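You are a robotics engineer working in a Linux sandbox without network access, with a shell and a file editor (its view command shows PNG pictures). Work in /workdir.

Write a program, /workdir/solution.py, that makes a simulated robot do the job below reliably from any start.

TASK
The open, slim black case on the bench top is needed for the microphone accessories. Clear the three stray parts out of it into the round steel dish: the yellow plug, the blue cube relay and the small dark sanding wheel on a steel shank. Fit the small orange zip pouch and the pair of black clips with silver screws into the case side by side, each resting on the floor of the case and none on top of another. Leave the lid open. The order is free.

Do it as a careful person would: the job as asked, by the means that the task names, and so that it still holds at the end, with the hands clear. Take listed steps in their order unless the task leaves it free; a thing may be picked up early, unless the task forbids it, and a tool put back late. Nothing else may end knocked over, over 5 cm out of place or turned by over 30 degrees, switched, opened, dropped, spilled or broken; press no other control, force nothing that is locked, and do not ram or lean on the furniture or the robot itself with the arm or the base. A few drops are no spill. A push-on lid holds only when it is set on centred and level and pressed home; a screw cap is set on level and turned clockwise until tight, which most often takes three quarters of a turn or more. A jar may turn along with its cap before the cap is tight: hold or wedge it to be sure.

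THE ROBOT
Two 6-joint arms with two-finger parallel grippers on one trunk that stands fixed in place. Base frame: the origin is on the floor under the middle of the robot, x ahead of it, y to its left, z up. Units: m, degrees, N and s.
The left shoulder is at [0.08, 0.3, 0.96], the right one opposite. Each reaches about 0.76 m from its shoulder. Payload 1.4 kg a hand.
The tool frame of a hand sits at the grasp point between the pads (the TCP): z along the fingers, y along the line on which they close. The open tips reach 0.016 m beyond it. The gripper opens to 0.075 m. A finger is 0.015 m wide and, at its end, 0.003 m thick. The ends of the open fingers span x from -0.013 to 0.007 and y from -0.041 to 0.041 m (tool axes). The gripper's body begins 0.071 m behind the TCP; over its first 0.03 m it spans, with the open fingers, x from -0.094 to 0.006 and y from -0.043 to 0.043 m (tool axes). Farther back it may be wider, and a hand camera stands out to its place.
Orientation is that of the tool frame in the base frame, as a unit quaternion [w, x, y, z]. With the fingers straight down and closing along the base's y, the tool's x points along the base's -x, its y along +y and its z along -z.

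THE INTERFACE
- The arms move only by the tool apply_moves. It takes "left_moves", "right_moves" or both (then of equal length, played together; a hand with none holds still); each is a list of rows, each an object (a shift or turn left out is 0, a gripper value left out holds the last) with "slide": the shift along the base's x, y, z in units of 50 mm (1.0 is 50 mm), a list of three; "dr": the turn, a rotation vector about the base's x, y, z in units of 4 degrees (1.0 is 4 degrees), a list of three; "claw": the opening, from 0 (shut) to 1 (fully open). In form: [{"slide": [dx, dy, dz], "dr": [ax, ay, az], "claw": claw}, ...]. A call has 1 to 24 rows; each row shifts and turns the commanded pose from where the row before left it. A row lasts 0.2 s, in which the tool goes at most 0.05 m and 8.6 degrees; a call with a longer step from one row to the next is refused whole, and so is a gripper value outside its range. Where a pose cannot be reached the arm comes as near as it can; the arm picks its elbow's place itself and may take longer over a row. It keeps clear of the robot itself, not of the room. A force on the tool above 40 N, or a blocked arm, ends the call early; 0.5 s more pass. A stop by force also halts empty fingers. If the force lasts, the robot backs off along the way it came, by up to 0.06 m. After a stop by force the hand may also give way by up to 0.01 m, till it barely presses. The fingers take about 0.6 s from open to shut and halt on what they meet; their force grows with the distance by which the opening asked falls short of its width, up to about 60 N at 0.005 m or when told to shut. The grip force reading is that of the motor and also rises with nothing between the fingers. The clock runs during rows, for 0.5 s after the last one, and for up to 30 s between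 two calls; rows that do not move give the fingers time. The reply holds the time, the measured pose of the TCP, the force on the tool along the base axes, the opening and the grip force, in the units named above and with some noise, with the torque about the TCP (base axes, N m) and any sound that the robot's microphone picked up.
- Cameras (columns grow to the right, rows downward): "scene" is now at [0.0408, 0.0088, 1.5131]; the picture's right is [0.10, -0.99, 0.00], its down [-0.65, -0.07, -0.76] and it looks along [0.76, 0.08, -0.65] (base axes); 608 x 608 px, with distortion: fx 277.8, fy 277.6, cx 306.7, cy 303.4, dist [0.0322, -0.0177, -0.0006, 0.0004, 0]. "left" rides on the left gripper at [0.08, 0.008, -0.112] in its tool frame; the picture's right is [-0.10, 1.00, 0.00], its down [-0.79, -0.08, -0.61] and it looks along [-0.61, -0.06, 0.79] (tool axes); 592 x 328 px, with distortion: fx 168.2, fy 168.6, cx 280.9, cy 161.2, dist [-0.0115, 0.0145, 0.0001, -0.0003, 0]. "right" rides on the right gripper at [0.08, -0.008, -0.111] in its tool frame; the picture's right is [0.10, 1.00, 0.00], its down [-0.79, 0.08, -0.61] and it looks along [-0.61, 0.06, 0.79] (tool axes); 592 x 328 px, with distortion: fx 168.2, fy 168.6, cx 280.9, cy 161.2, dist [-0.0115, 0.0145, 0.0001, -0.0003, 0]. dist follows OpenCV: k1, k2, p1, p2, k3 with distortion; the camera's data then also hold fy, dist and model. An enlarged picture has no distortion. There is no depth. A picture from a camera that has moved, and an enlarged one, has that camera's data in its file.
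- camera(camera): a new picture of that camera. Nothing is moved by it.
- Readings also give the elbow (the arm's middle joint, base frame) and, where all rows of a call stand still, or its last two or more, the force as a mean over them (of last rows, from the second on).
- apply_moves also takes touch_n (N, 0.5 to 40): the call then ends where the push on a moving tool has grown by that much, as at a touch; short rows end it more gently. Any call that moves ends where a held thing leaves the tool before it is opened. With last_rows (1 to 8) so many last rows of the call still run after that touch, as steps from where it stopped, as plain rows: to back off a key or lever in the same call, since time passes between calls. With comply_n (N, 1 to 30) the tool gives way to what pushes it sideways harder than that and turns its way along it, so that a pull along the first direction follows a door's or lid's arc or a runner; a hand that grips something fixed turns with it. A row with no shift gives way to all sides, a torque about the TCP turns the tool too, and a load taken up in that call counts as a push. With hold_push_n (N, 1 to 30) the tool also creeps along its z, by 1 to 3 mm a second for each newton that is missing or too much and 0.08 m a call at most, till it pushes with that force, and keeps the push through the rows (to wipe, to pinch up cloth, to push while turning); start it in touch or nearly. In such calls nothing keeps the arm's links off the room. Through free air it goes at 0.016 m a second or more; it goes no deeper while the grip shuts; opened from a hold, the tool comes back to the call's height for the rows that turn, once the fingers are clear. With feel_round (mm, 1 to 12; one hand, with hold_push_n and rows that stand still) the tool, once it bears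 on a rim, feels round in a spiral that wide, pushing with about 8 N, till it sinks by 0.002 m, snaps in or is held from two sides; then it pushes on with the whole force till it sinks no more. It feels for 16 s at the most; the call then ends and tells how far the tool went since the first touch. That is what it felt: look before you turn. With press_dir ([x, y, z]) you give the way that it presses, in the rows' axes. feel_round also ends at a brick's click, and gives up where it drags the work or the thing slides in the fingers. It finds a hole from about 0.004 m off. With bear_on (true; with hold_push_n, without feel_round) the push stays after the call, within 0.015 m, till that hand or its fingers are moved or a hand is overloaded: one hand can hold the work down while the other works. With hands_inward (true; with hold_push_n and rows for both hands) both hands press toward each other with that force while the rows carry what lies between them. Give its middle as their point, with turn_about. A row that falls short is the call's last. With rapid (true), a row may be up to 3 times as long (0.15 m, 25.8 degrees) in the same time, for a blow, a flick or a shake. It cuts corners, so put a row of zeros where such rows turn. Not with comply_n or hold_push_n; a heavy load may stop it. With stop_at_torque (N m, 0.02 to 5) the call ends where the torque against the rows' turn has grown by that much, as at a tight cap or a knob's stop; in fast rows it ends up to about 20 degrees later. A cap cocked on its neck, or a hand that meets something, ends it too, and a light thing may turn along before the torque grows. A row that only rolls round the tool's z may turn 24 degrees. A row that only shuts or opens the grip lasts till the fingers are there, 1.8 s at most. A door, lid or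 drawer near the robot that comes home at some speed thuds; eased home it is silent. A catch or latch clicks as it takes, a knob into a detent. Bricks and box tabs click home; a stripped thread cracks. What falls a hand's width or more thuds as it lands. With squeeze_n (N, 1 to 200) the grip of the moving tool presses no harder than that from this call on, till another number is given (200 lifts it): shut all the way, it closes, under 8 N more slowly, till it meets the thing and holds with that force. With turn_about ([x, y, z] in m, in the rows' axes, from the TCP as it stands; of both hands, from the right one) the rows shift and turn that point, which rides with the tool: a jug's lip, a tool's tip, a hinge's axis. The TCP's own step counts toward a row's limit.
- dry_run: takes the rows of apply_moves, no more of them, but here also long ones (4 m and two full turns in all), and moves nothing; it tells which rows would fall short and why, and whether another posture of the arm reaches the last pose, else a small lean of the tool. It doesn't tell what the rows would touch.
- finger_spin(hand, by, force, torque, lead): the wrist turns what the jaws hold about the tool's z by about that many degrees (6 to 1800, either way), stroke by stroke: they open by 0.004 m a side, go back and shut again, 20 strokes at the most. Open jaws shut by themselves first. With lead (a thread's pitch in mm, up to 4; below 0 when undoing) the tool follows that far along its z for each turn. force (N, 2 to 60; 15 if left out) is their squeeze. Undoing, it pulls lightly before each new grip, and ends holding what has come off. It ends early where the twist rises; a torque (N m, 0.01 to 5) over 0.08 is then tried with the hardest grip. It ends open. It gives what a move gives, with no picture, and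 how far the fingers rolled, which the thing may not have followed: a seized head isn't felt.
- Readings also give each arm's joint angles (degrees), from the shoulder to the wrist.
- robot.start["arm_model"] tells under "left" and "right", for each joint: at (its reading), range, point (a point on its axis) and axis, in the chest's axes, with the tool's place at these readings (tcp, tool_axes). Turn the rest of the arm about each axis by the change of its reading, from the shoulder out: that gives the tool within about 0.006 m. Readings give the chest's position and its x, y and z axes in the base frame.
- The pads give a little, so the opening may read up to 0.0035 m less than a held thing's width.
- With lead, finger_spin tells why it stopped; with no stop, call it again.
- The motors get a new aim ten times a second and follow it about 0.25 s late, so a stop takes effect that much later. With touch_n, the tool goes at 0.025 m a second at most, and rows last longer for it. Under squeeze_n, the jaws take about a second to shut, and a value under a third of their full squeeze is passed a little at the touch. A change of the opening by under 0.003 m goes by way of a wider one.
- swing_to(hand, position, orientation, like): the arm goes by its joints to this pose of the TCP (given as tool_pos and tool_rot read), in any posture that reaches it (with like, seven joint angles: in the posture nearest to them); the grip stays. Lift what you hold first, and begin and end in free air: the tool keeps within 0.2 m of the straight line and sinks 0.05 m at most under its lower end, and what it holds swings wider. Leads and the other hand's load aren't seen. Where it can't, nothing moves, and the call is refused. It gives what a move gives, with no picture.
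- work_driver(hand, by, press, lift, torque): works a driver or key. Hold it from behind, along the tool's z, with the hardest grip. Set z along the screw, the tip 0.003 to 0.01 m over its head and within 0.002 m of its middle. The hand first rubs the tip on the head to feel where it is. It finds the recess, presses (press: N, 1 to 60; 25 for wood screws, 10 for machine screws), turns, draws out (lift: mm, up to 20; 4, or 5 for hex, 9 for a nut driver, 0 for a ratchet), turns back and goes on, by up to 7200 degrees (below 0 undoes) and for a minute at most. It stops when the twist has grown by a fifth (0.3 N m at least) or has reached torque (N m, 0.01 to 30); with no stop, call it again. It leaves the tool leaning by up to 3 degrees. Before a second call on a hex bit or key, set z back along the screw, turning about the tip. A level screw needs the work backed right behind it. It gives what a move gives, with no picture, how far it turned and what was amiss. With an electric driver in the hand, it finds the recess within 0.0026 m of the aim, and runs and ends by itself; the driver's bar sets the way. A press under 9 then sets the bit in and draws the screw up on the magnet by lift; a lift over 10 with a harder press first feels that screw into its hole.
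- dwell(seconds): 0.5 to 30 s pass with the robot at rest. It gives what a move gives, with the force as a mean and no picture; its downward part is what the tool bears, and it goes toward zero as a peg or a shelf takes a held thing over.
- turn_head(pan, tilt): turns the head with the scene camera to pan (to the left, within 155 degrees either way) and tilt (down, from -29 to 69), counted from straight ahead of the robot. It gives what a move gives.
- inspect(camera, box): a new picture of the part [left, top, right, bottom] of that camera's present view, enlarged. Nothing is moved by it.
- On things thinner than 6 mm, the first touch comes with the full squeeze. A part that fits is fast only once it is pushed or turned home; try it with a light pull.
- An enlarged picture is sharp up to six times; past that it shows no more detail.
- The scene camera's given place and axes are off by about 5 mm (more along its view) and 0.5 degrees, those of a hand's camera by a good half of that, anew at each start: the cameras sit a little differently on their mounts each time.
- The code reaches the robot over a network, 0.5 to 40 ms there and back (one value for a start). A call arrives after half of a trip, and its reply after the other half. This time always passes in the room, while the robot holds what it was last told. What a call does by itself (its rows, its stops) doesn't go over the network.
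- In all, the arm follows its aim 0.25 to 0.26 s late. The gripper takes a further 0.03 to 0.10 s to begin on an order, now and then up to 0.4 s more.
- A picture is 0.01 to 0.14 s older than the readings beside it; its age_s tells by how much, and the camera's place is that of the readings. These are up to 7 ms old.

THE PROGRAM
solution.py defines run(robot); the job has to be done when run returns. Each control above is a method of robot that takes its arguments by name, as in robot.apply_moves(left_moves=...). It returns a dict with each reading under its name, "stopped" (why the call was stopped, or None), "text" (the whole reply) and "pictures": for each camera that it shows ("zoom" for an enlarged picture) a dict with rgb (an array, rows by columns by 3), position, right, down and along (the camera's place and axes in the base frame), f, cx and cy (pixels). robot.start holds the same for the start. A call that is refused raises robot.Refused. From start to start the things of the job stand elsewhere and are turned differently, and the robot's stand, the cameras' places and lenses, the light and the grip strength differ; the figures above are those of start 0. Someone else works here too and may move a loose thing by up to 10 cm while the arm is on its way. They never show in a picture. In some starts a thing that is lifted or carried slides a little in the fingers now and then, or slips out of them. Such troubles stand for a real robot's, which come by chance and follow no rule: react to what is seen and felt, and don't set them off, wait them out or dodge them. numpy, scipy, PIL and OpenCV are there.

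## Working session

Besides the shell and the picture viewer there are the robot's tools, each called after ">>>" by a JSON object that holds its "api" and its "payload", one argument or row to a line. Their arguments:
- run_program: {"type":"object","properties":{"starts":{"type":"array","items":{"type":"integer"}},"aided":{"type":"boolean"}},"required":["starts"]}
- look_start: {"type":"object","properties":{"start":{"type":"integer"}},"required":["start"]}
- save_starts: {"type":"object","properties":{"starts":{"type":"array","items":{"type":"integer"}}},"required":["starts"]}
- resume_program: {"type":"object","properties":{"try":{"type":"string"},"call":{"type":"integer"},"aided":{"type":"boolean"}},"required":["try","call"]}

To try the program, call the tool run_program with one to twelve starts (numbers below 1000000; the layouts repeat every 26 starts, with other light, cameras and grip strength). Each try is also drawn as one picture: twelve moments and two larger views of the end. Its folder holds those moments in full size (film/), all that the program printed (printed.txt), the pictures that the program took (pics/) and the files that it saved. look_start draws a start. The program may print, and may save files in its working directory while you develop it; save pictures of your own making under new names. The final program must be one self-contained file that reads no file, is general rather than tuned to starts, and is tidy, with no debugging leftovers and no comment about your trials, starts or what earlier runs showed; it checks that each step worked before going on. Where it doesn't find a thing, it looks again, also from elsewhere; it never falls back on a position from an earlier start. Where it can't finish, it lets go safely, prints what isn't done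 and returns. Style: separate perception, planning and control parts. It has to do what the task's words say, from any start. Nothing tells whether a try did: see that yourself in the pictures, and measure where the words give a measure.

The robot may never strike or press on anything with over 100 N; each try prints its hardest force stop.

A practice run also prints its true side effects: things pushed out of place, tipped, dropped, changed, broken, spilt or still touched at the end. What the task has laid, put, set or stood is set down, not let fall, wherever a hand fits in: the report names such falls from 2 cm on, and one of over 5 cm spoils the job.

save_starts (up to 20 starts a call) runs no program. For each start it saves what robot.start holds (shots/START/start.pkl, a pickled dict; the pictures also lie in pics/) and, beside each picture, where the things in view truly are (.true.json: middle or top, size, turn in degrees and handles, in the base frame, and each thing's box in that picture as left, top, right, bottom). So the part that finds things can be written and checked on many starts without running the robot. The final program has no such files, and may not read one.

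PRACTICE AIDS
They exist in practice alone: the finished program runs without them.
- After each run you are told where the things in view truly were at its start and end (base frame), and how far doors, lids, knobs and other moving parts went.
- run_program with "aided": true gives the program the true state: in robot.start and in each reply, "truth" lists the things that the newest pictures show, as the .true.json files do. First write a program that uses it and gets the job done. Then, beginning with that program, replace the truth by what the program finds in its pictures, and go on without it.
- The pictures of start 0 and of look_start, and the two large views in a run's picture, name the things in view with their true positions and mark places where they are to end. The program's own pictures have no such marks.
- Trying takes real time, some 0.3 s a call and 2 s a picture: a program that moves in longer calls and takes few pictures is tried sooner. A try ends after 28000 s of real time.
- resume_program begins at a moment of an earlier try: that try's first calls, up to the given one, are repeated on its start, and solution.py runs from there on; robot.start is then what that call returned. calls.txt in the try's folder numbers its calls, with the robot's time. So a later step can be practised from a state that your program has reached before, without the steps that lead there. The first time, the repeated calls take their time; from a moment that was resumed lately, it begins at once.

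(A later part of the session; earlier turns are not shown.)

```bash
cd /workdir && cat src/10_base.py src/90_job.py
```

```text
"""Clears three stray parts from a case into a dish and fits a pouch and two clips into it.

The parts of this file: geometry, the shapes of the things, perception, planning, control
and the job. All poses are 4 x 4 matrices in the bench frame, which is the base frame
raised to the bench top. Lengths are in metres.
"""
import itertools
import re
from contextlib import contextmanager, suppress
from dataclasses import dataclass, field, replace
from functools import cache, cached_property, partial

import cv2
import numpy as np
from scipy.linalg import block_diag
from scipy.optimize import least_squares
from scipy.spatial import ConvexHull
from scipy.spatial.transform import Rotation

# ======================================================================================
# Geometry
# ======================================================================================

BENCH_ORIGIN = np.array([0.0, 0.0, 0.84])  # nominal; the calibration measures the rest
UP = np.array([0.0, 0.0, 1.0])
FINGERS_DOWN = np.diag([-1.0, 1.0, -1.0])


def turn(axis, degrees):
    """Rotation matrices about the axis "x", "y" or "z"."""
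    angle = np.radians(degrees)
    k = "xyz".index(axis)
    i, j = (k + 1) % 3, (k + 2) % 3
    out = np.zeros(np.shape(angle) + (3, 3))
    out[..., k, k] = 1.0
    out[..., i, i] = out[..., j, j] = np.cos(angle)
    out[..., j, i], out[..., i, j] = np.sin(angle), -np.sin(angle)
    return out


def make_pose(position=(0.0, 0.0, 0.0), rotation=np.eye(3)):
    batch = np.broadcast_shapes(np.shape(position)[:-1], np.shape(rotation)[:-2])
    out = np.zeros(batch + (4, 4))
    out[..., :3, :3], out[..., :3, 3], out[..., 3, 3] = rotation, position, 1.0
    return out


def inverse(pose):
    back = np.swapaxes(pose[..., :3, :3], -1, -2)
    return make_pose(-(back @ pose[..., :3, 3:])[..., 0], back)


def carry(pose, points):
    """Points (M, 3) given in each of the poses, in the outer frame."""
    return points @ np.swapaxes(pose[..., :3, :3], -1, -2) + pose[..., None, :3, 3]


def local(pose, points):
    """Points of the outer frame, in the frame of one pose."""
    return (points - pose[:3, 3]) @ pose[:3, :3]


def shifted(pose, shift):
    return make_pose(pose[..., :3, 3] + shift, pose[..., :3, :3])


def nudged(pose, step):
    """The pose shifted by step[:3] and turned about its own origin by step[3:]."""
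    step = np.asarray(step, float)
    spin = Rotation.from_rotvec(step[..., 3:]).as_matrix()
    return make_pose(pose[..., :3, 3] + step[..., :3], spin @ pose[..., :3, :3])


def step_between(start, end):
    """The shift and the rotation vector that take one pose to the other."""
    spin = Rotation.from_matrix(end[:3, :3] @ start[:3, :3].T).as_rotvec()
    return np.concatenate([end[:3, 3] - start[:3, 3], spin])


def line_between(start, end, spacing=0.01):
    """Poses along the straight way from one pose to another, both included."""
    step = step_between(start, end)
    count = int(max(length(step[:3]), 0.15 * length(step[3:])) / spacing) + 2
    return nudged(start, np.linspace(0.0, 1.0, count)[:, None] * step)


def levelled(rotation):
    """The nearest rotation that has one of its axes upright."""
    steepest = rotation[:, np.abs(rotation[2]).argmax()]
    return Rotation.align_vectors(UP, steepest * np.sign(steepest[2]))[0].as_matrix() @ rotation


def heading(pose):
    return np.degrees(np.arctan2(pose[..., 1, 0], pose[..., 0, 0]))


def length(vectors):
    return np.sqrt(np.einsum("...i,...i->...", vectors, vectors))


def combinations(*axes):
    """All choices of one value from each axis, as rows."""
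    return np.stack(np.meshgrid(*axes, indexing="ij"), axis=-1).reshape(-1, len(axes)).astype(float)


def box_distance(points, centre, half):
    """Signed distance of points from a box that lies along the axes."""
    x, y, z = (np.abs(points[..., k] - centre[k]) - half[k] for k in range(3))
    outside = np.sqrt(np.maximum(x, 0) ** 2 + np.maximum(y, 0) ** 2 + np.maximum(z, 0) ** 2)
    return outside + np.minimum(np.maximum(np.maximum(x, y), z), 0)


def slab_distance(aside, above):
    """Distance from a body, given how far points lie beside it and above its top."""
    outside = np.hypot(np.maximum(aside, 0), np.maximum(above, 0))
    return outside + np.minimum(np.maximum(aside, above), 0)


# ======================================================================================
# The job
# ======================================================================================

PARKED = (38, 95, 95, 75, 0, 0)  # postures, as joint angles of the left arm
OVERLOOKING = (-27, 72, 59, 73, 3, -64)
CALIBRATING = ((-22, 58, 43, 70, -3, 65), (-12, 82, 72, 75, 0, 0), (-26, 57, 46, 53, 3, -66),
               OVERLOOKING, (-40, 70, 60, 70, 0, 30), (-38, 60, 45, 60, 0, -40))


class Job:
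    """Looks, plans one transfer, carries it out and looks again, until nothing is left to do."""

    ROUNDS = 36   # it gives up after so many transfers,
    SEARCHES = 8  # and on fallen things after so many searches
    SQUEEZE = 30  # newtons

    def __init__(self, robot):
        self.arms = {side: Arm(robot, side) for side in FEET}
        self.head = Head(robot)
        self.scene = Scene()
        self.pattern = None
        self.calibrated = set()
        self.home_of_case = None  # where the case stood before it was slid
        self.mishaps = []
        self.false_alarms = 0
        self.searches = 0
        self.rng = np.random.default_rng(0)

    @property
    def room(self):
        return Room(self.scene.things, self.scene.clutter, self.mishaps)

    @property
    def planner(self):
        return Planner([arm.mover for arm in self.arms.values()], self.room, self.pattern.view.eye,
                       self.rng)

    def travel(self, arm, pose, **load):
        way = replace(arm.mover, **load).way(self.room, arm.aim, pose)
        if way is None:
            raise Setback("no free way")
        arm.follow(way)

    def park(self, arm):
        """Takes the arm off the bench and out of the head's sight."""
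        for _ in range(4):
            try:
                if length(step_between(arm.pose, arm.posture(PARKED))[:3]) > 0.04:
                    self.travel(arm, arm.posture(PARKED))
                    arm.check_command()
                return
            except Setback:
                note("   park failed")  #dev
                with suppress(Setback):
                    arm.move_straight(arm.mover.drawn_back(arm.pose, 0.04, 0.0))

    def calibrate(self, arm):
        """Finds where the hand's camera sits, and how the arm's true pose differs from the read."""
        def visits(postures):
            for joints in postures:
                with suppress(Setback):
                    if arm.mover.clearance(self.room, arm.posture(joints)[None])[0] > 0.025:
                        self.travel(arm, arm.posture(joints))
                        yield

        steps = [arm.measure_mount() for _ in itertools.islice(visits(CALIBRATING), 3)]
        arm.mount = nudged(arm.given_mount, np.median(steps or [np.zeros(6)], axis=0))
        for _ in visits(CALIBRATING):
            arm.look(self.pattern)
            if len(arm.errors.postures) >= 4:
                break
        self.calibrated.add(arm.side)

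    def calibrate_head(self):
        view, scene = self.head.look(), Scene()
        scene.clear_up([view], Scene.SURE)
        self.head.lift = scene.fit_height(view)
        note("LIFT", self.head.lift * 1e3)  #dev

    def survey(self):
        """Looks at the bench with the head, and with a hand where that leaves a doubt."""
        view, scene = self.head.look(), self.scene
        scene.doubt_what_differs(view)
        scene.clear_up([view], Scene.SURE)
        report(scene)  #dev
        self.pattern = BenchPattern(view, view.cover_of(*scene.things))
        if not all(map(scene.vessel, VESSELS)):
            scene.clear_up([self.head.look(), *self.look_over_the_edge()], Scene.SURE)
        if all(map(scene.vessel, VESSELS)):
            scene.clutter.learn(view, scene.things)
            scene.clear_up([view, *self.look_from_elsewhere()], Scene.FOUND)
            for kind in scene.missing():
                if scene.all_known and self.searches < self.SEARCHES:
                    self.look_for_fallen(kind)
        report(scene)  #dev

    def look_over_the_edge(self):
        """Views from both hands, held so high that they meet nothing on an unknown bench."""
        for arm in self.arms.values():
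            with suppress(Setback):
                self.travel(arm, arm.posture(OVERLOOKING))
                yield arm.look(self.pattern)
            self.park(arm)

    def hiding_places(self):
        """Points within reach at which a missing thing might lie unseen by the head."""
        room = self.room
        spots = np.vstack([spots_on(name, room.vessel(name), 0.03 if name == "bench" else 0.015)
                           for name in ("bench", *VESSELS)]) + 0.008 * UP
        spots = spots[(room.distance(spots) > 0.004) & (spots[:, 0] < 0.76)]
        return spots[~room.in_sight(self.pattern.view.eye, spots)]

    def views_of(self, targets):
        """Enlarged views of these points from the left hand, each with the points that it shows."""
        arm = self.arms["left"]
        if arm.side not in self.calibrated:
            self.calibrate(arm)
        for pose, shown in plan_look(arm.mover, self.room, arm.mount, targets, self.rng):
            with suppress(Setback):
                self.travel(arm, pose)
                note("LOOK", shown.mean().round(2), pose[:3, 3] * 1e3)  #dev
                yield arm.look_closer(arm.look(self.pattern), targets[shown]), shown

    def look_from_elsewhere(self):
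        """Views from a hand of the things in doubt and of the places that are hidden."""
        scene, unseen = self.scene, self.hiding_places()
        for _ in range(3):
            if not scene.missing() or self.planner.lid_in_the_way(self.room):
                unseen = unseen[:0]
            targets = np.vstack([unseen] + [carry(thing.pose, thing.kind.skin) + 0.003 * UP
                                            for thing in scene.parts() if not thing.score])
            if not len(targets):
                break
            for view, shown in itertools.islice(self.views_of(targets), 1):
                scene.clear_up([view], Scene.SURE)
                unseen = unseen[~shown[:len(unseen)]]
                yield view

    def look_for_fallen(self, kind):
        """Looks for a lost thing on the walls and on the other things, with the head and a hand."""
        self.searches += 1
        search = FallenSearch(self.scene, kind)
        fit = search.best_fit()
        note("FALLEN?", kind.name, round(fit.score, 2), fit.position * 1e3, fit.pose[2, :3])  #dev
        if fit.score > search.FOUND:
            views = self.views_of(carry(fit.pose, kind.skin) + 0.005 * UP)
            fit = search.best_fit([view for view, _ in itertools.islice(views, 2)])
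        note("FALLEN", kind.name, fit.support, round(fit.score, 2), fit.position * 1e3, fit.pose[2, :3])  #dev
        if fit.score > search.FOUND:
            self.scene.things.append(fit)

    def glance(self, arm, target, load=()):
        """Makes sure from above the target that neither it nor anything near it has moved."""
        def is_near(thing, reach):
            return thing.support == "bench" and length(thing.position - arm.pose[:3, 3]) < reach

        views = [arm.look(self.pattern, load), self.head.look([arm])]
        keep("check", target, *self.scene.things)  #dev
        for thing in self.scene.things:
            if thing is target or is_near(thing, 0.3):
                before = thing.pose
                in_place = self.scene.find_again(views, thing)
                if thing.pose is not before and (thing is target or is_near(thing, 0.2)):
                    raise Setback(f"the {thing.kind.name} has moved")
                if thing is target and thing.kind.goal and in_place is False and not self.false_alarms:
                    self.false_alarms += 1
                    thing.score = 0.0
                    raise Setback(f"the {thing.kind.name} is not to be seen")
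        self.false_alarms = 0

    def grasp(self, arm, plan):
        """Takes hold of the thing; the width at which the fingers halt tells whether they have it."""
        stop, thing = plan.grip.stop, plan.thing
        arm.open_to(stop.opening)
        with self.noting_mishaps(stop):
            self.travel(arm, stop.above_empty)
            arm.settle(stop.above_empty, 0.003, 0.01)
        self.glance(arm, thing)
        seen, thing.score = thing.score, 0.0
        try:
            with self.noting_mishaps(stop):
                arm.move_straight(stop.pose)
                if arm.settle(stop.pose) > 0.009:
                    raise Setback(f"the fingers do not get to the {thing.kind.name}")
                arm.shut(self.SQUEEZE)
                if not arm.holds(plan.grip.hold.width):
                    if thing.kind.goal and not seen:
                        self.scene.take_out(thing)
                    raise Setback(f"the fingers have missed the {thing.kind.name}")
        except Setback:
            self.let_go(arm, stop)
            raise

    @contextmanager
    def noting_mishaps(self, stop):
        """If the step fails, later plans will prefer other poses to that of this stop."""
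        try:
            yield
        except Setback:
            self.mishaps.append(stop.pose)
            raise

    def let_go(self, arm, stop):
        """Opens the fingers and lifts them clear."""
        for _ in range(3):
            if arm.squeezing:
                with suppress(Setback):
                    arm.open_to(max(stop.opening, arm.opening + 0.008))
        above = (arm.pose + stop.above_empty - stop.pose)[:3, 3]
        with suppress(Setback):
            arm.move_straight(make_pose(above, arm.aim[:3, :3]))

    def drag_case(self, arm, plan):
        """Slides the case, or swings its lid."""
        case = plan.thing
        self.grasp(arm, plan)
        if self.home_of_case is None:
            self.home_of_case = case.pose
        with suppress(Setback), self.noting_mishaps(plan.grip.stop):
            arm.drag(plan.way)
        slid = arm.pose @ inverse(plan.release.pose) @ plan.laid.pose
        self.scene.move(case, replace(plan.laid, pose=make_pose(slid[:3, 3] * [1, 1, 0],
                                                                turn("z", heading(slid)))))
        self.let_go(arm, plan.release)

    def lay_down(self, arm, plan):
        """Carries the held thing to its place and lowers it there."""
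        stop = plan.release
        with self.noting_mishaps(stop):
            self.travel(arm, stop.above_full, load=plan.load)
            arm.settle(stop.above_full, 0.003, 0.01)
        self.glance(arm, self.scene.vessel(plan.laid.support), [plan.load])
        with self.noting_mishaps(stop):
            arm.move_straight(stop.pose)
            if arm.settle(shifted(stop.pose, -0.002 * UP), 0.003) > 0.015:
                arm.move_straight(stop.above_full)
                raise Setback(f"the {plan.thing.kind.name} does not get down")

    def lower_on_the_spot(self, arm, load):
        """Lowers a load that cannot be taken anywhere until it rests on what lies under it."""
        poses = shifted(arm.pose, -np.outer(np.arange(0, 0.4, 0.002), UP))
        free = self.room.distance(carry(poses, load), give=0.0).min(axis=1) > 0
        with suppress(Setback):
            arm.move_straight(poses[np.argmin(free)])

    def carry_over(self, arm, plan):
        """Takes a small thing and lays it down, at another place if the planned one fails."""
        self.grasp(arm, plan)
        self.scene.take_out(plan.thing)
        holding = partial(arm.holds, plan.grip.hold.width)
        with suppress(Setback):
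            arm.move_straight(plan.grip.stop.above_full)
        for attempt in range(4):
            if not holding():
                raise Setback(f"the {plan.thing.kind.name} has slipped")
            if attempt:
                plan = self.planner.another_release(plan)
            with suppress(Setback):
                self.lay_down(arm, plan)
                if holding():
                    self.scene.things.append(plan.laid)
                break
        else:
            self.lower_on_the_spot(arm, plan.load)
        self.let_go(arm, plan.release)

    def next_transfer(self):
        """The next transfer, planned for an arm that has been calibrated, or None."""
        while all(map(self.scene.vessel, VESSELS)):
            plan = self.planner.next_transfer(self.home_of_case)
            if plan is None or plan.side in self.calibrated:
                return plan
            self.park(self.arms["left"])
            self.calibrate(self.arms[plan.side])
        return None

    def what_is_undone(self):
        room, case = self.room, self.scene.vessel("case")
        for kind in room.missing():
            yield f"the {kind.name} was not found"
        for thing in room.parts():
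            name, goal = thing.kind.name, thing.kind.goal
            if not lies_well(room, thing):
                yield f"the {name} does not lie on the floor of the {goal}"
            elif not thing.score:
                yield f"the {name} was laid in the {goal} but cannot be seen there"
        if self.home_of_case is not None and displacement(case.pose, self.home_of_case) > 0.05:
            yield "the case is not back in its place"
        if case and case.kind.lid_angle < LID_OPEN:
            yield "the lid is not fully open"

    def run(self):
        for arm in self.arms.values():
            with suppress(Setback):
                arm.follow(arm.mover.leg(arm.pose, arm.posture(PARKED)))
        self.calibrate_head()
        self.survey()
        for plan in itertools.islice(iter(self.next_transfer, None), self.ROUNDS):
            note("PLAN", desc(plan))  #dev
            arm = self.arms[plan.side]
            for other in self.arms.values():
                if other is not arm:
                    self.park(other)
            with suppress(Setback):
                (self.carry_over if plan.thing.kind.goal else self.drag_case)(arm, plan)
            self.park(arm)
            self.survey()
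        for arm in self.arms.values():
            self.park(arm)
        undone = "; ".join(self.what_is_undone())
        print(f"Not done: {undone}." if undone else "The job is done.")


def run(robot):
    Job(robot).run()
```

```bash
cd /workdir && cat src/60_room.py src/70_plan.py
```

```text
# ======================================================================================
# Planning: free room and ways through it
# ======================================================================================

SAG = 0.008  # a moving arm may hang this far under its way


@dataclass
class Room(Layout):
    """A layout, as it is or as it will be, that a hand has to keep clear of."""
    mishaps: list = field(default_factory=list)  # poses of the tool in which a step has failed

    AMPLE = 0.04  # greater distances are not told apart

    def without(self, *things):
        return replace(self, things=[t for t in self.things if t not in things])

    def adding(self, *things):
        return replace(self, things=self.things + list(things))

    def with_case_at(self, pose):
        shift = pose @ inverse(self.vessel("case").pose)
        return replace(self, things=[
            replace(t, pose=shift @ t.pose) if "case" in (t.kind.name, t.support) else t
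            for t in self.things])

    def distance(self, points, give=FLOOR_GIVE):
        give = np.broadcast_to(give, points.shape[:-1])
        distance = np.minimum(slab_distance(BENCH_EDGE - 0.02 - points[..., 0], points[..., 2] + give),
                              self.clutter.distance(points))
        for thing in self.things:
            near = length(points - thing.position) < length(thing.kind.corners).max() + 0.07
            distance[near] = np.minimum(distance[near], body_distance(thing, points[near], give[near]))
        return np.minimum(distance, self.AMPLE + LINK_RADIUS)

    def sideways_distance(self, points):
        return np.minimum(self.distance(points, give=1.0), self.AMPLE)

    def mishaps_near(self, poses):
        return sum((np.abs(poses - pose) < [0.2, 0.2, 0.2, 0.012]).all(axis=(1, 2))
                   for pose in self.mishaps)


@dataclass
class Mover:
    """An arm as the planner sees it: where it stands, how open it is and what it holds."""
    side: str
    stand: np.ndarray
    opening: float = FULL_OPENING
    load: np.ndarray = field(default_factory=lambda: np.zeros((0, 3)))

    def joints(self, poses):
        return arm_joints(self.side, inverse(self.stand) @ poses)

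    def poses(self, joints):
        return self.stand @ arm_chain(self.side, joints)[0]

    def slack(self, poses):
        """Degrees left to the nearest joint limit; below zero where a pose is out of reach."""
        joints = self.joints(poses)
        return np.minimum(joints - JOINT_LOW, JOINT_HIGH - joints).min(axis=-1)

    def clearance(self, room, poses, stride=1):
        """The room around the arm at each pose; with a stride, a quicker bound from above."""
        centres, radii = (values[::-stride] for values in hand_balls(self.opening))
        links = link_balls(self.side, self.joints(poses))[..., ::stride, :]
        points = np.concatenate([carry(poses, np.vstack([centres, self.load])),
                                 carry(self.stand, links)], axis=-2)
        radii = np.concatenate([radii, np.zeros(len(self.load)), [LINK_RADIUS] * links.shape[-2]])
        distance = room.distance(points, np.where(radii < 0.002, FLOOR_GIVE, 0.0))
        return np.minimum((distance - radii).min(axis=-1), room.AMPLE)

    def leg(self, start, end):
        """Poses on a straight line, turned as the joints would turn the tool between its ends."""
        first, last = self.joints(start), self.joints(end)
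        count = int(max(length(end[:3, 3] - start[:3, 3]) / 0.01, np.abs(last - first).max() / 3)) + 2
        return make_pose(np.linspace(start[:3, 3], end[:3, 3], count),
                         self.poses(np.linspace(first, last, count))[:, :3, :3])

    def drawn_back(self, pose, up, back):
        """The pose raised and drawn toward the shoulder, at least as far as the reach needs."""
        inward = (FEET[self.side] - pose[:3, 3]) * [1, 1, 0]
        poses = shifted(pose, up * UP + np.outer(back + np.arange(0, 0.2, 0.005),
                                                 inward / length(inward)))
        return poses[np.argmax(self.slack(poses) > min(self.slack(pose), 2.0) - 1)]

    def stepping_stones(self, start, end):
        """Poses above both ends of a way and scattered between them."""
        rng = np.random.default_rng(0)
        raised = np.array([[self.drawn_back(pose, up, back) for pose in (start, end)] for up, back
                           in combinations((0.01, 0.025, 0.05, 0.09, 0.14, 0.18), (0, 0.04, 0.1))])
        first, last = np.moveaxis(self.joints(rng.choice(raised, 1200)), 1, 0)
        part = rng.uniform(-0.2, 1.2, (len(first), 1)).clip(0, 1)
        spread = rng.uniform(0.2, 2.2, part.shape) * [8, 10, 15, 15, 15, 20]
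        joints = rng.normal(first + part * (last - first), spread)
        scattered = self.poses(joints.clip(JOINT_LOW, JOINT_HIGH))
        return np.concatenate([*raised, scattered[np.abs(scattered[:, 2, 3] - 0.17) < 0.12]])

    def way(self, room, start, end):
        """Poses on a clear way from start to end, or None. A load stays low and over the bench."""
        def clear(poses):
            needed = np.minimum(0.011 + 0.06 * (poses[:, 2, 3] - 0.08).clip(0, 0.15), np.min(
                [end_room - 0.002 + 0.2 * length(poses[:, :3, 3] - pose[:3, 3])
                 for end_room, pose in zip(end_rooms, (start, end))], axis=0))
            return ((poses[:, 0, 3] > nearest) & (self.slack(poses) > least_slack)
                    & (self.clearance(room, shifted(poses, -SAG * UP)) > needed))

        end_rooms = self.clearance(room, shifted(np.array([start, end]), -SAG * UP))
        nearest = min(start[0, 3], end[0, 3], BENCH_EDGE + 0.04 if len(self.load) else 0.25) - 0.005
        least_slack = min(self.slack(start), 0.0) - 3
        if clear(self.leg(start, end)).all():
            return self.leg(start, end)
        stones = self.stepping_stones(start, end)
        stones = np.concatenate([[start, end], stones[clear(stones)][:200]])
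        places = np.hstack([stones[:, :3, 3], 0.001 * self.joints(stones)])
        route = find_route(length(places[:, None] - places), 3 * bool(len(self.load)) * places[:, 2],
                           cache(lambda a, b: clear(self.leg(stones[a], stones[b])).all()))
        return route and np.concatenate([self.leg(*ends) for ends in itertools.pairwise(stones[route])])


def find_route(spans, tolls, is_free):
    """The numbers of the stops on a route from stop 0 to stop 1, or None. Routes are grown from
    both ends until they meet."""
    trees = {0: [0]}, {1: [1]}
    for stop in range(2, len(spans)):
        for tree in trees:
            nearest = min(tree, key=spans[stop].item)
            if is_free(nearest, stop):
                tree[stop] = tree[nearest] + [stop]
        if all(stop in tree for tree in trees):
            return shortened(trees[0][stop] + trees[1][stop][-2::-1], spans, tolls, is_free)
    return None


def shortened(route, spans, tolls, is_free):
    """The route without needless stops and with cheaper ones in the place of the others."""
    short = [route[0]]
    while short[-1] != route[-1]:
        ahead = route[route.index(short[-1]) + 1:]
        short.append(next((stop for stop in ahead[::-1] if is_free(short[-1], stop)), ahead[0]))
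    for k in range(1, len(short) - 1):
        before, after = short[k - 1], short[k + 1]
        efforts = spans[before] + spans[after] + tolls
        cheaper = np.argsort(efforts)[:(efforts < efforts[short[k]]).sum()]
        short[k] = next((stop for stop in cheaper[::len(cheaper) // 30 + 1]
                         if is_free(before, stop) and is_free(stop, after)), short[k])
    return short


# ======================================================================================
# Planning: taking a thing and laying it down elsewhere
# ======================================================================================

LEAST_CLEARANCE = 0.0015
CARRY_HEIGHT = DISH_HEIGHT + 0.013 + SAG
LETTING_GO = 0.012            # by this much the fingers open to let a thing go
SLIGHT_TURN = np.radians(20)  # beyond this, only the lid gives hold enough to turn the case


def short_of(value, wanted, unit):
    """A cost that grows as a value falls short."""
    return (np.maximum(wanted - value, 0.0) / unit) ** 2


def tightness(clearance):
    return np.where(clearance < LEAST_CLEARANCE, np.inf, short_of(clearance, 0.008, 0.004))


def hand_rotation(yaw, bank, pitch):
    """Fingers that close across `yaw`, along a line that is `bank` off level."""
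    return turn("z", yaw) @ turn("x", bank) @ turn("y", pitch) @ FINGERS_DOWN


def lowest(rotations, points):
    return (rotations[..., 2, :] @ points.T).min(axis=-1)


@dataclass
class Stop:
    """Where the fingers shut or open, with the poses above it for the empty and the full hand."""
    pose: np.ndarray
    opening: float
    cost: float
    above_empty: np.ndarray = None
    above_full: np.ndarray = None


@dataclass
class Grip:
    stop: Stop
    hold: Hold
    pitch: float
    in_hand: np.ndarray  # the thing's pose in the tool's frame once the fingers have squared it


@dataclass
class Places:
    """Poses in which a thing may be laid on a support, and what each would cost."""
    support: str
    poses: np.ndarray
    costs: np.ndarray


@dataclass(eq=False)
class Transfer:
    """One arm takes a thing by a grip and lets go of it where it is to lie."""
    side: str
    thing: Thing
    grip: Grip
    release: Stop
    laid: Thing
    way: np.ndarray = None   # if the thing is dragged: the poses of the tool
    path: np.ndarray = None  # and those of the thing

    @property
    def cost(self):
        return self.grip.stop.cost + self.release.cost

    @property
    def load(self):
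        return carry(self.grip.in_hand, self.thing.kind.skin)


def cost_of(transfer):
    return transfer.cost if transfer else np.inf


def cheapest(transfers):
    best = min(transfers, key=cost_of, default=None)
    return best if np.isfinite(cost_of(best)) else None


def rate_poses(mover, room, poses, costs, count):
    """The costs with those of reach and room added; only the best so many are looked into."""
    slack = mover.slack(poses)
    costs = costs + short_of(slack, 10.0, 10.0) + 2.0 * room.mishaps_near(poses)
    rated = costs = np.where(slack < 0, np.inf, costs)
    for share, stride in ((6, 11), (1, 1)):
        best = np.argsort(rated)[:min(share * count, np.isfinite(rated).sum())]
        rated = np.full(len(costs), np.inf)
        rated[best] = costs[best] + tightness(mover.clearance(room, poses[best], stride))
    return rated


def way_up(mover, room, stop, rise):
    """The pose so far above a stop with the freest way to it; the stop gets that way's cost."""
    closing, along = stop.pose[:3, 1], stop.pose[:3, 2]
    tops = [shifted(stop.pose, way * rise / way[2])
            for way in (UP - closing * closing[2], UP - along, -along)]
    tops.append(mover.drawn_back(stop.pose, rise, 0.0))
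    lines = np.linspace(stop.pose, np.array(tops), 10)
    clearance = replace(mover, opening=stop.opening).clearance(room, lines)
    costs = tightness(clearance).mean(axis=0) + tightness(clearance[-1] - 0.003)
    costs[mover.slack(lines[-1]) < -2] = np.inf
    stop.cost += costs.min()
    return tops[costs.argmin()]


def add_empty_way(mover, room, stop, thing):
    top = max(carry(thing.pose, thing.kind.corners)[:, 2].max(), DISH_HEIGHT) + 0.016
    stop.above_empty = way_up(mover, room, stop, min(top - thing.level, 0.06))


def add_full_way(mover, room, stop, thing, grip):
    skin = carry(thing.pose, thing.kind.skin)
    untouched = room.sideways_distance(skin) > 0.005
    loaded = replace(mover, load=carry(grip.in_hand, thing.kind.skin[untouched]))
    stop.above_full = way_up(loaded, room, stop, max(CARRY_HEIGHT - skin[:, 2].min(), 0.02))


def grips_by(thing, hold, opening, rate=lambda poses, costs: costs, boldness=1):
    """The best grip by this hold for each side from which, and each slant at which, it is taken.
    Bolder grips are more askew and farther from the middle."""
    level = make_pose(thing.position, thing.rest)
    lean, across = thing.pose @ inverse(level), thing.rest @ hold.across
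    if abs(across[2]) > 0.55:
        return
    square = np.degrees(np.arctan2(across[1], across[0])) - 90
    groups, steps = ((1, -1), range(-60, 61, 5)), np.arange(-boldness, boldness + 1)
    skews, asides = 15 * steps if thing.kind.goal else [0], steps if hold.play else [0]
    side, pitch, skew, bank, aside = combinations(*groups, skews, range(-30, 31, 5), asides).T
    yaw, slope = square + 90 * (1 - side), side * np.degrees(np.arcsin(across[2]))
    rotations = hand_rotation(yaw + skew, slope + bank, pitch)
    points = carry(level, np.array([hold.point])) + np.outer(aside * hold.play, turn("z", square)[:, 0])
    tip, up_the_pad = np.array([0.001, 0.0, TIP]), np.array([-0.35, 0.0, -1.0])
    tip_height = thing.level + hold.floor + 0.002 - lowest(rotations, finger_points(hold.width) - tip)
    depth = np.minimum((points[:, 2] - tip_height) / (rotations[:, 2] @ up_the_pad), hold.bite)
    too_shallow = short_of(depth, min(hold.bite, 0.006), 0.003)
    pads = tip + np.outer(depth, up_the_pad)
    poses = lean @ make_pose(points - (rotations @ pads[..., None])[..., 0], rotations)
    costs = (hold.cost + (bank / 10 / hold.leeway) ** 2 + (skew / 11 / min(hold.leeway, 1)) ** 2
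             + (pitch / 50) ** 2 + (pitch / 55) ** 8 + 0.5 * aside**2 + too_shallow)
    costs = rate(poses, np.where(too_shallow > 1.8, np.inf, costs))
    by_group = costs.reshape(len(groups[0]) * len(groups[1]), -1)
    for k in by_group.argmin(axis=1) + np.arange(0, by_group.size, by_group.shape[1]):
        if np.isfinite(costs[k]):
            squared = hand_rotation(yaw[k], slope[k], pitch[k])
            in_hand = inverse(make_pose(points[k] - squared @ pads[k], squared)) @ level
            yield Grip(Stop(poses[k], opening, costs[k]), hold, pitch[k], in_hand)


def find_grips(mover, room, thing, boldness=1):
    """The grips that the arm can reach and leave again; bolder ones if none of them is easy."""
    best = {}
    for hold, spare in itertools.product(thing.kind.holds, (0.011, 0.018, 0.03)[:boldness + 1]):
        opening = min(hold.width + spare, FULL_OPENING)
        rate = partial(rate_poses, replace(mover, opening=opening), room, count=1000 * boldness)
        for grip in grips_by(thing, hold, opening, rate, boldness):
            key = hold, grip.pitch, (grip.in_hand[:3, :3] @ hold.across)[1] > 0
            if key not in best or grip.stop.cost < best[key].stop.cost:
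                best[key] = grip
    for grip in best.values():
        add_empty_way(mover, room, grip.stop, thing)
        if thing.kind.goal:
            add_full_way(mover, room.without(thing), grip.stop, thing, grip)
    grips = [grip for grip in best.values() if np.isfinite(grip.stop.cost)]
    if boldness == 1 and thing.kind.goal and not any(grip.stop.cost < 6 for grip in grips):
        return find_grips(mover, room, thing, boldness=2)
    return grips


def ease_of_reach(movers, room, points, rng):
    """For each point, the share of ways to hold a hand in which it gets there."""
    rotations = hand_rotation(rng.uniform(-150, 150, 60), 0.0, rng.uniform(-10, 55, 60))
    poses = make_pose(points[:, None], rotations).reshape(-1, 4, 4)
    costs = [rate_poses(replace(mover, opening=0.0), room, poses, np.zeros(len(poses)), 3000)
             for mover in movers]
    return np.isfinite(costs).reshape(len(movers), len(points), -1).mean(axis=(0, 2))


def find_places(movers, room, thing, support, rng):
    """Poses in which the thing could lie in a vessel, with costs for being cramped, for
    lying askew in the case and for using up room that is easy to reach."""
    vessel = room.vessel(support)
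    spots, yaws = spots_on(support, vessel, 0.003), rng.uniform(0, 360, 6000)
    rotations = turn("z", yaws + heading(vessel.pose) - heading(thing.rest)) @ thing.rest
    poses = make_pose(rng.choice(spots, len(yaws)) + UP * thing.kind.depth(rotations[0]), rotations)
    clearance = room.sideways_distance(carry(poses, thing.kind.skin)).min(axis=1)
    clearance -= 0.002 if support == "dish" else 0.008
    costs = short_of(clearance, 0.007, 0.006) + (support == "case") * np.sin(np.radians(2 * yaws)) ** 2
    poses, costs = poses[clearance > 0][:1200], costs[clearance > 0][:1200]
    probes = spots_on(support, vessel, 0.012) + UP * 0.02
    ease = np.sqrt(ease_of_reach(movers, room.without(*room.parts()), probes, rng)) + 0.01
    free = room.sideways_distance(probes - UP * 0.01).clip(0.001, None)
    beside = body_distance(Thing(thing.kind, make_pose()), carry(inverse(poses), probes - UP * 0.01))
    left = np.clip(beside, 0.0, free) ** 2 @ ease / (free**2 @ ease)
    return Places(support, poses, costs + 5 * (left.max(initial=0) - left))


def releases_for(mover, room, thing, grip, places, rng):
    """The best ways in which a hand with this grip could let go at one of the places."""
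    count, leeway = 6000, grip.hold.leeway
    chosen = rng.integers(len(places.poses), size=count)
    bank, tilt = rng.normal(0, 13 * leeway, count), rng.normal(0, 7, count)
    level = (places.poses @ inverse(grip.in_hand))[chosen]
    yaw = np.degrees(np.arctan2(level[:, 1, 1], level[:, 0, 1])) - 90
    rotations = turn("z", yaw) @ turn("x", bank) @ turn("y", tilt) @ turn("z", -yaw) @ level[:, :3, :3]
    mover = replace(mover, opening=grip.hold.width + LETTING_GO)
    under = np.vstack([carry(grip.in_hand, thing.kind.corners), finger_points(grip.hold.width)])
    middle = grip.in_hand[:3, 3]
    drop = -lowest(rotations, under - middle) - thing.kind.depth(thing.rest)
    poses = make_pose(places.poses[chosen, :3, 3] + np.outer(drop, UP) - rotations @ middle, rotations)
    costs = places.costs[chosen] + (bank / 18 / leeway) ** 2 + (tilt / 12) ** 2 + (drop / 0.007) ** 2
    costs = rate_poses(mover, room, poses, np.where(drop > 0.012, np.inf, costs), 120)
    return [Transfer(mover.side, thing, grip, Stop(poses[k], mover.opening, costs[k]),
                     Thing(thing.kind, places.poses[chosen[k]], places.support, 0.0, thing.moves + 1))
            for k in np.argsort(costs)[:3] if np.isfinite(costs[k])]


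def plan_transfer(mover, room, thing, grips, places, rng):
    """The best way to take the thing by one of the grips to one of the places, or None."""
    if not len(places.poses):
        return None
    room = room.without(thing)
    transfers = sorted((transfer for grip in grips for transfer
                        in releases_for(mover, room, thing, grip, places, rng)), key=cost_of)[:40]
    for transfer in transfers:
        add_empty_way(mover, room.adding(transfer.laid), transfer.release, transfer.laid)
        add_full_way(mover, room, transfer.release, transfer.laid, transfer.grip)
    tried = []
    while len(tried) < 4 and cost_of(cheapest(transfers)) + 2 * len(tried) < cost_of(cheapest(tried)):
        transfer = cheapest(transfers)
        loaded = replace(mover, opening=transfer.grip.hold.width, load=transfer.load)
        way = loaded.way(room, transfer.grip.stop.above_full, transfer.release.above_full)
        climbed = np.inf if way is None else way[:, 2, 3].max() - way[[0, -1], 2, 3].max()
        transfer.release.cost += climbed / 0.04
        tried.append(transfer)
        transfers = [other for other in transfers if 15 < length(
            mover.joints(other.release.pose) - mover.joints(transfer.release.pose))]
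    return cheapest(tried)


def onward_costs(mover, room, thing, poses, goals, rng):
    """For each pose of the thing, about what it would cost to take it from there to a goal."""
    if not len(poses) or not len(goals.poses):
        return np.full(len(poses), np.inf)
    transfers = [transfer for hold in thing.kind.holds
                 for grip in grips_by(thing, hold, hold.width + 0.018)
                 for transfer in releases_for(mover, room, thing, grip, goals, rng)[:1]]
    costs = [rate_poses(replace(mover, opening=transfer.grip.stop.opening), room,
                        poses @ inverse(transfer.grip.in_hand), np.full(len(poses), transfer.cost), 150)
             for transfer in transfers]
    return np.min(costs + [np.full(len(poses), np.inf)], axis=0)


def displacement(pose, other):
    """How far the case goes from one pose to the other, with its turn counted in."""
    return length(step_between(pose, other) * [1, 1, 0, 0, 0, 0.1])


def plan_drag(mover, rooms, shifts, path, by_the_lid):
    """The best way to take hold of the case and follow these shifts, which make the second room
    of the first, or None."""
    case, slid = (room.vessel("case") for room in rooms)
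    pull = (slid.position - case.position) / (displacement(case.pose, slid.pose) + 1e-9)
    drags = []
    for grip in find_grips(mover, rooms[0], case) + [
            replace(grip, stop=replace(grip.stop, pose=inverse(shifts[-1]) @ grip.stop.pose))
            for grip in find_grips(mover, rooms[1], slid)]:
        lever = np.cross(pull, grip.stop.pose[:3, 3] - case.position)[2]
        way = shifts @ grip.stop.pose
        if mover.slack(way).min() < 0 or (by_the_lid and grip.hold.width == CASE_WALL):
            continue
        first, last = stops = [Stop(pose, grip.stop.opening, 0.0) for pose in way[[0, -1]]]
        for stop, room in zip(stops, rooms):
            stop.cost = rate_poses(replace(mover, opening=stop.opening), room, stop.pose[None],
                                   np.array([grip.stop.cost / 2 + (lever / 0.05) ** 2]), 1)[0]
            add_empty_way(mover, room, stop, room.vessel("case"))
        drags.append(Transfer(mover.side, case, replace(grip, stop=first), last,
                              Thing(slid.kind, slid.pose, moves=case.moves + 1), way, path))
    return cheapest(drags)


def plan_slide(mover, room, path):
    """The best way to slide the case, with what lies in it, through these poses, or None."""
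    return plan_drag(mover, (room, room.with_case_at(path[-1])), path @ inverse(path[0]), path,
                     by_the_lid=abs(step_between(path[0], path[-1])[5]) > SLIGHT_TURN)


def plan_opening(mover, room):
    """The best way to swing the lid fully open, or None."""
    case = room.vessel("case")
    lids = case.pose @ [open_case(angle).lid for angle in range(case.kind.lid_angle, CASE.lid_angle)]
    return plan_drag(mover, (room, room.without(case).adding(replace(case, kind=CASE))),
                     lids @ inverse(lids[0]), case.pose[None], by_the_lid=True)


def plan_look(mover, room, mount, targets, rng):
    """Poses from which the hand's camera shows many of the target points, the best first,
    each with the points that it shows."""
    joints = rng.uniform(JOINT_LOW + 4, JOINT_HIGH - 4, (60000, 6))
    poses = mover.poses(joints)
    poses = poses[(poses[:, 0, 3] > 0.4) & (np.abs(poses[:, 2, 3] - 0.2) < 0.1)
                  & (poses[:, 2, 2] < -0.4)
                  & (length(poses[:, :3, 3] - targets.mean(axis=0)) < 0.4)][:1500]
    poses = poses[mover.clearance(room, poses) > 0.03]
    points = carry(inverse(poses @ mount), targets)
    x, y = np.moveaxis(points[..., :2] / np.maximum(points[..., 2:], 1e-3), -1, 0)
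    shown = (np.abs(x) < 1.3) & (y > -0.8) & (y < np.where(np.abs(x) > 0.75, 0.6, -0.2))
    eyes = (poses @ mount)[:, :3, 3]
    rays = eyes[:, None] - targets
    worth = rays[..., 2] / length(rays) * ramp(length(rays), 0.6, 0.25)
    likely = np.argsort(-(shown * worth).sum(axis=1))[:200]
    for k in likely:
        shown[k] &= room.in_sight(eyes[k], targets)
    best = likely[np.argsort(-(shown * worth)[likely].sum(axis=1))[:5]]
    return [(poses[k], shown[k]) for k in best if shown[k].any()]
```

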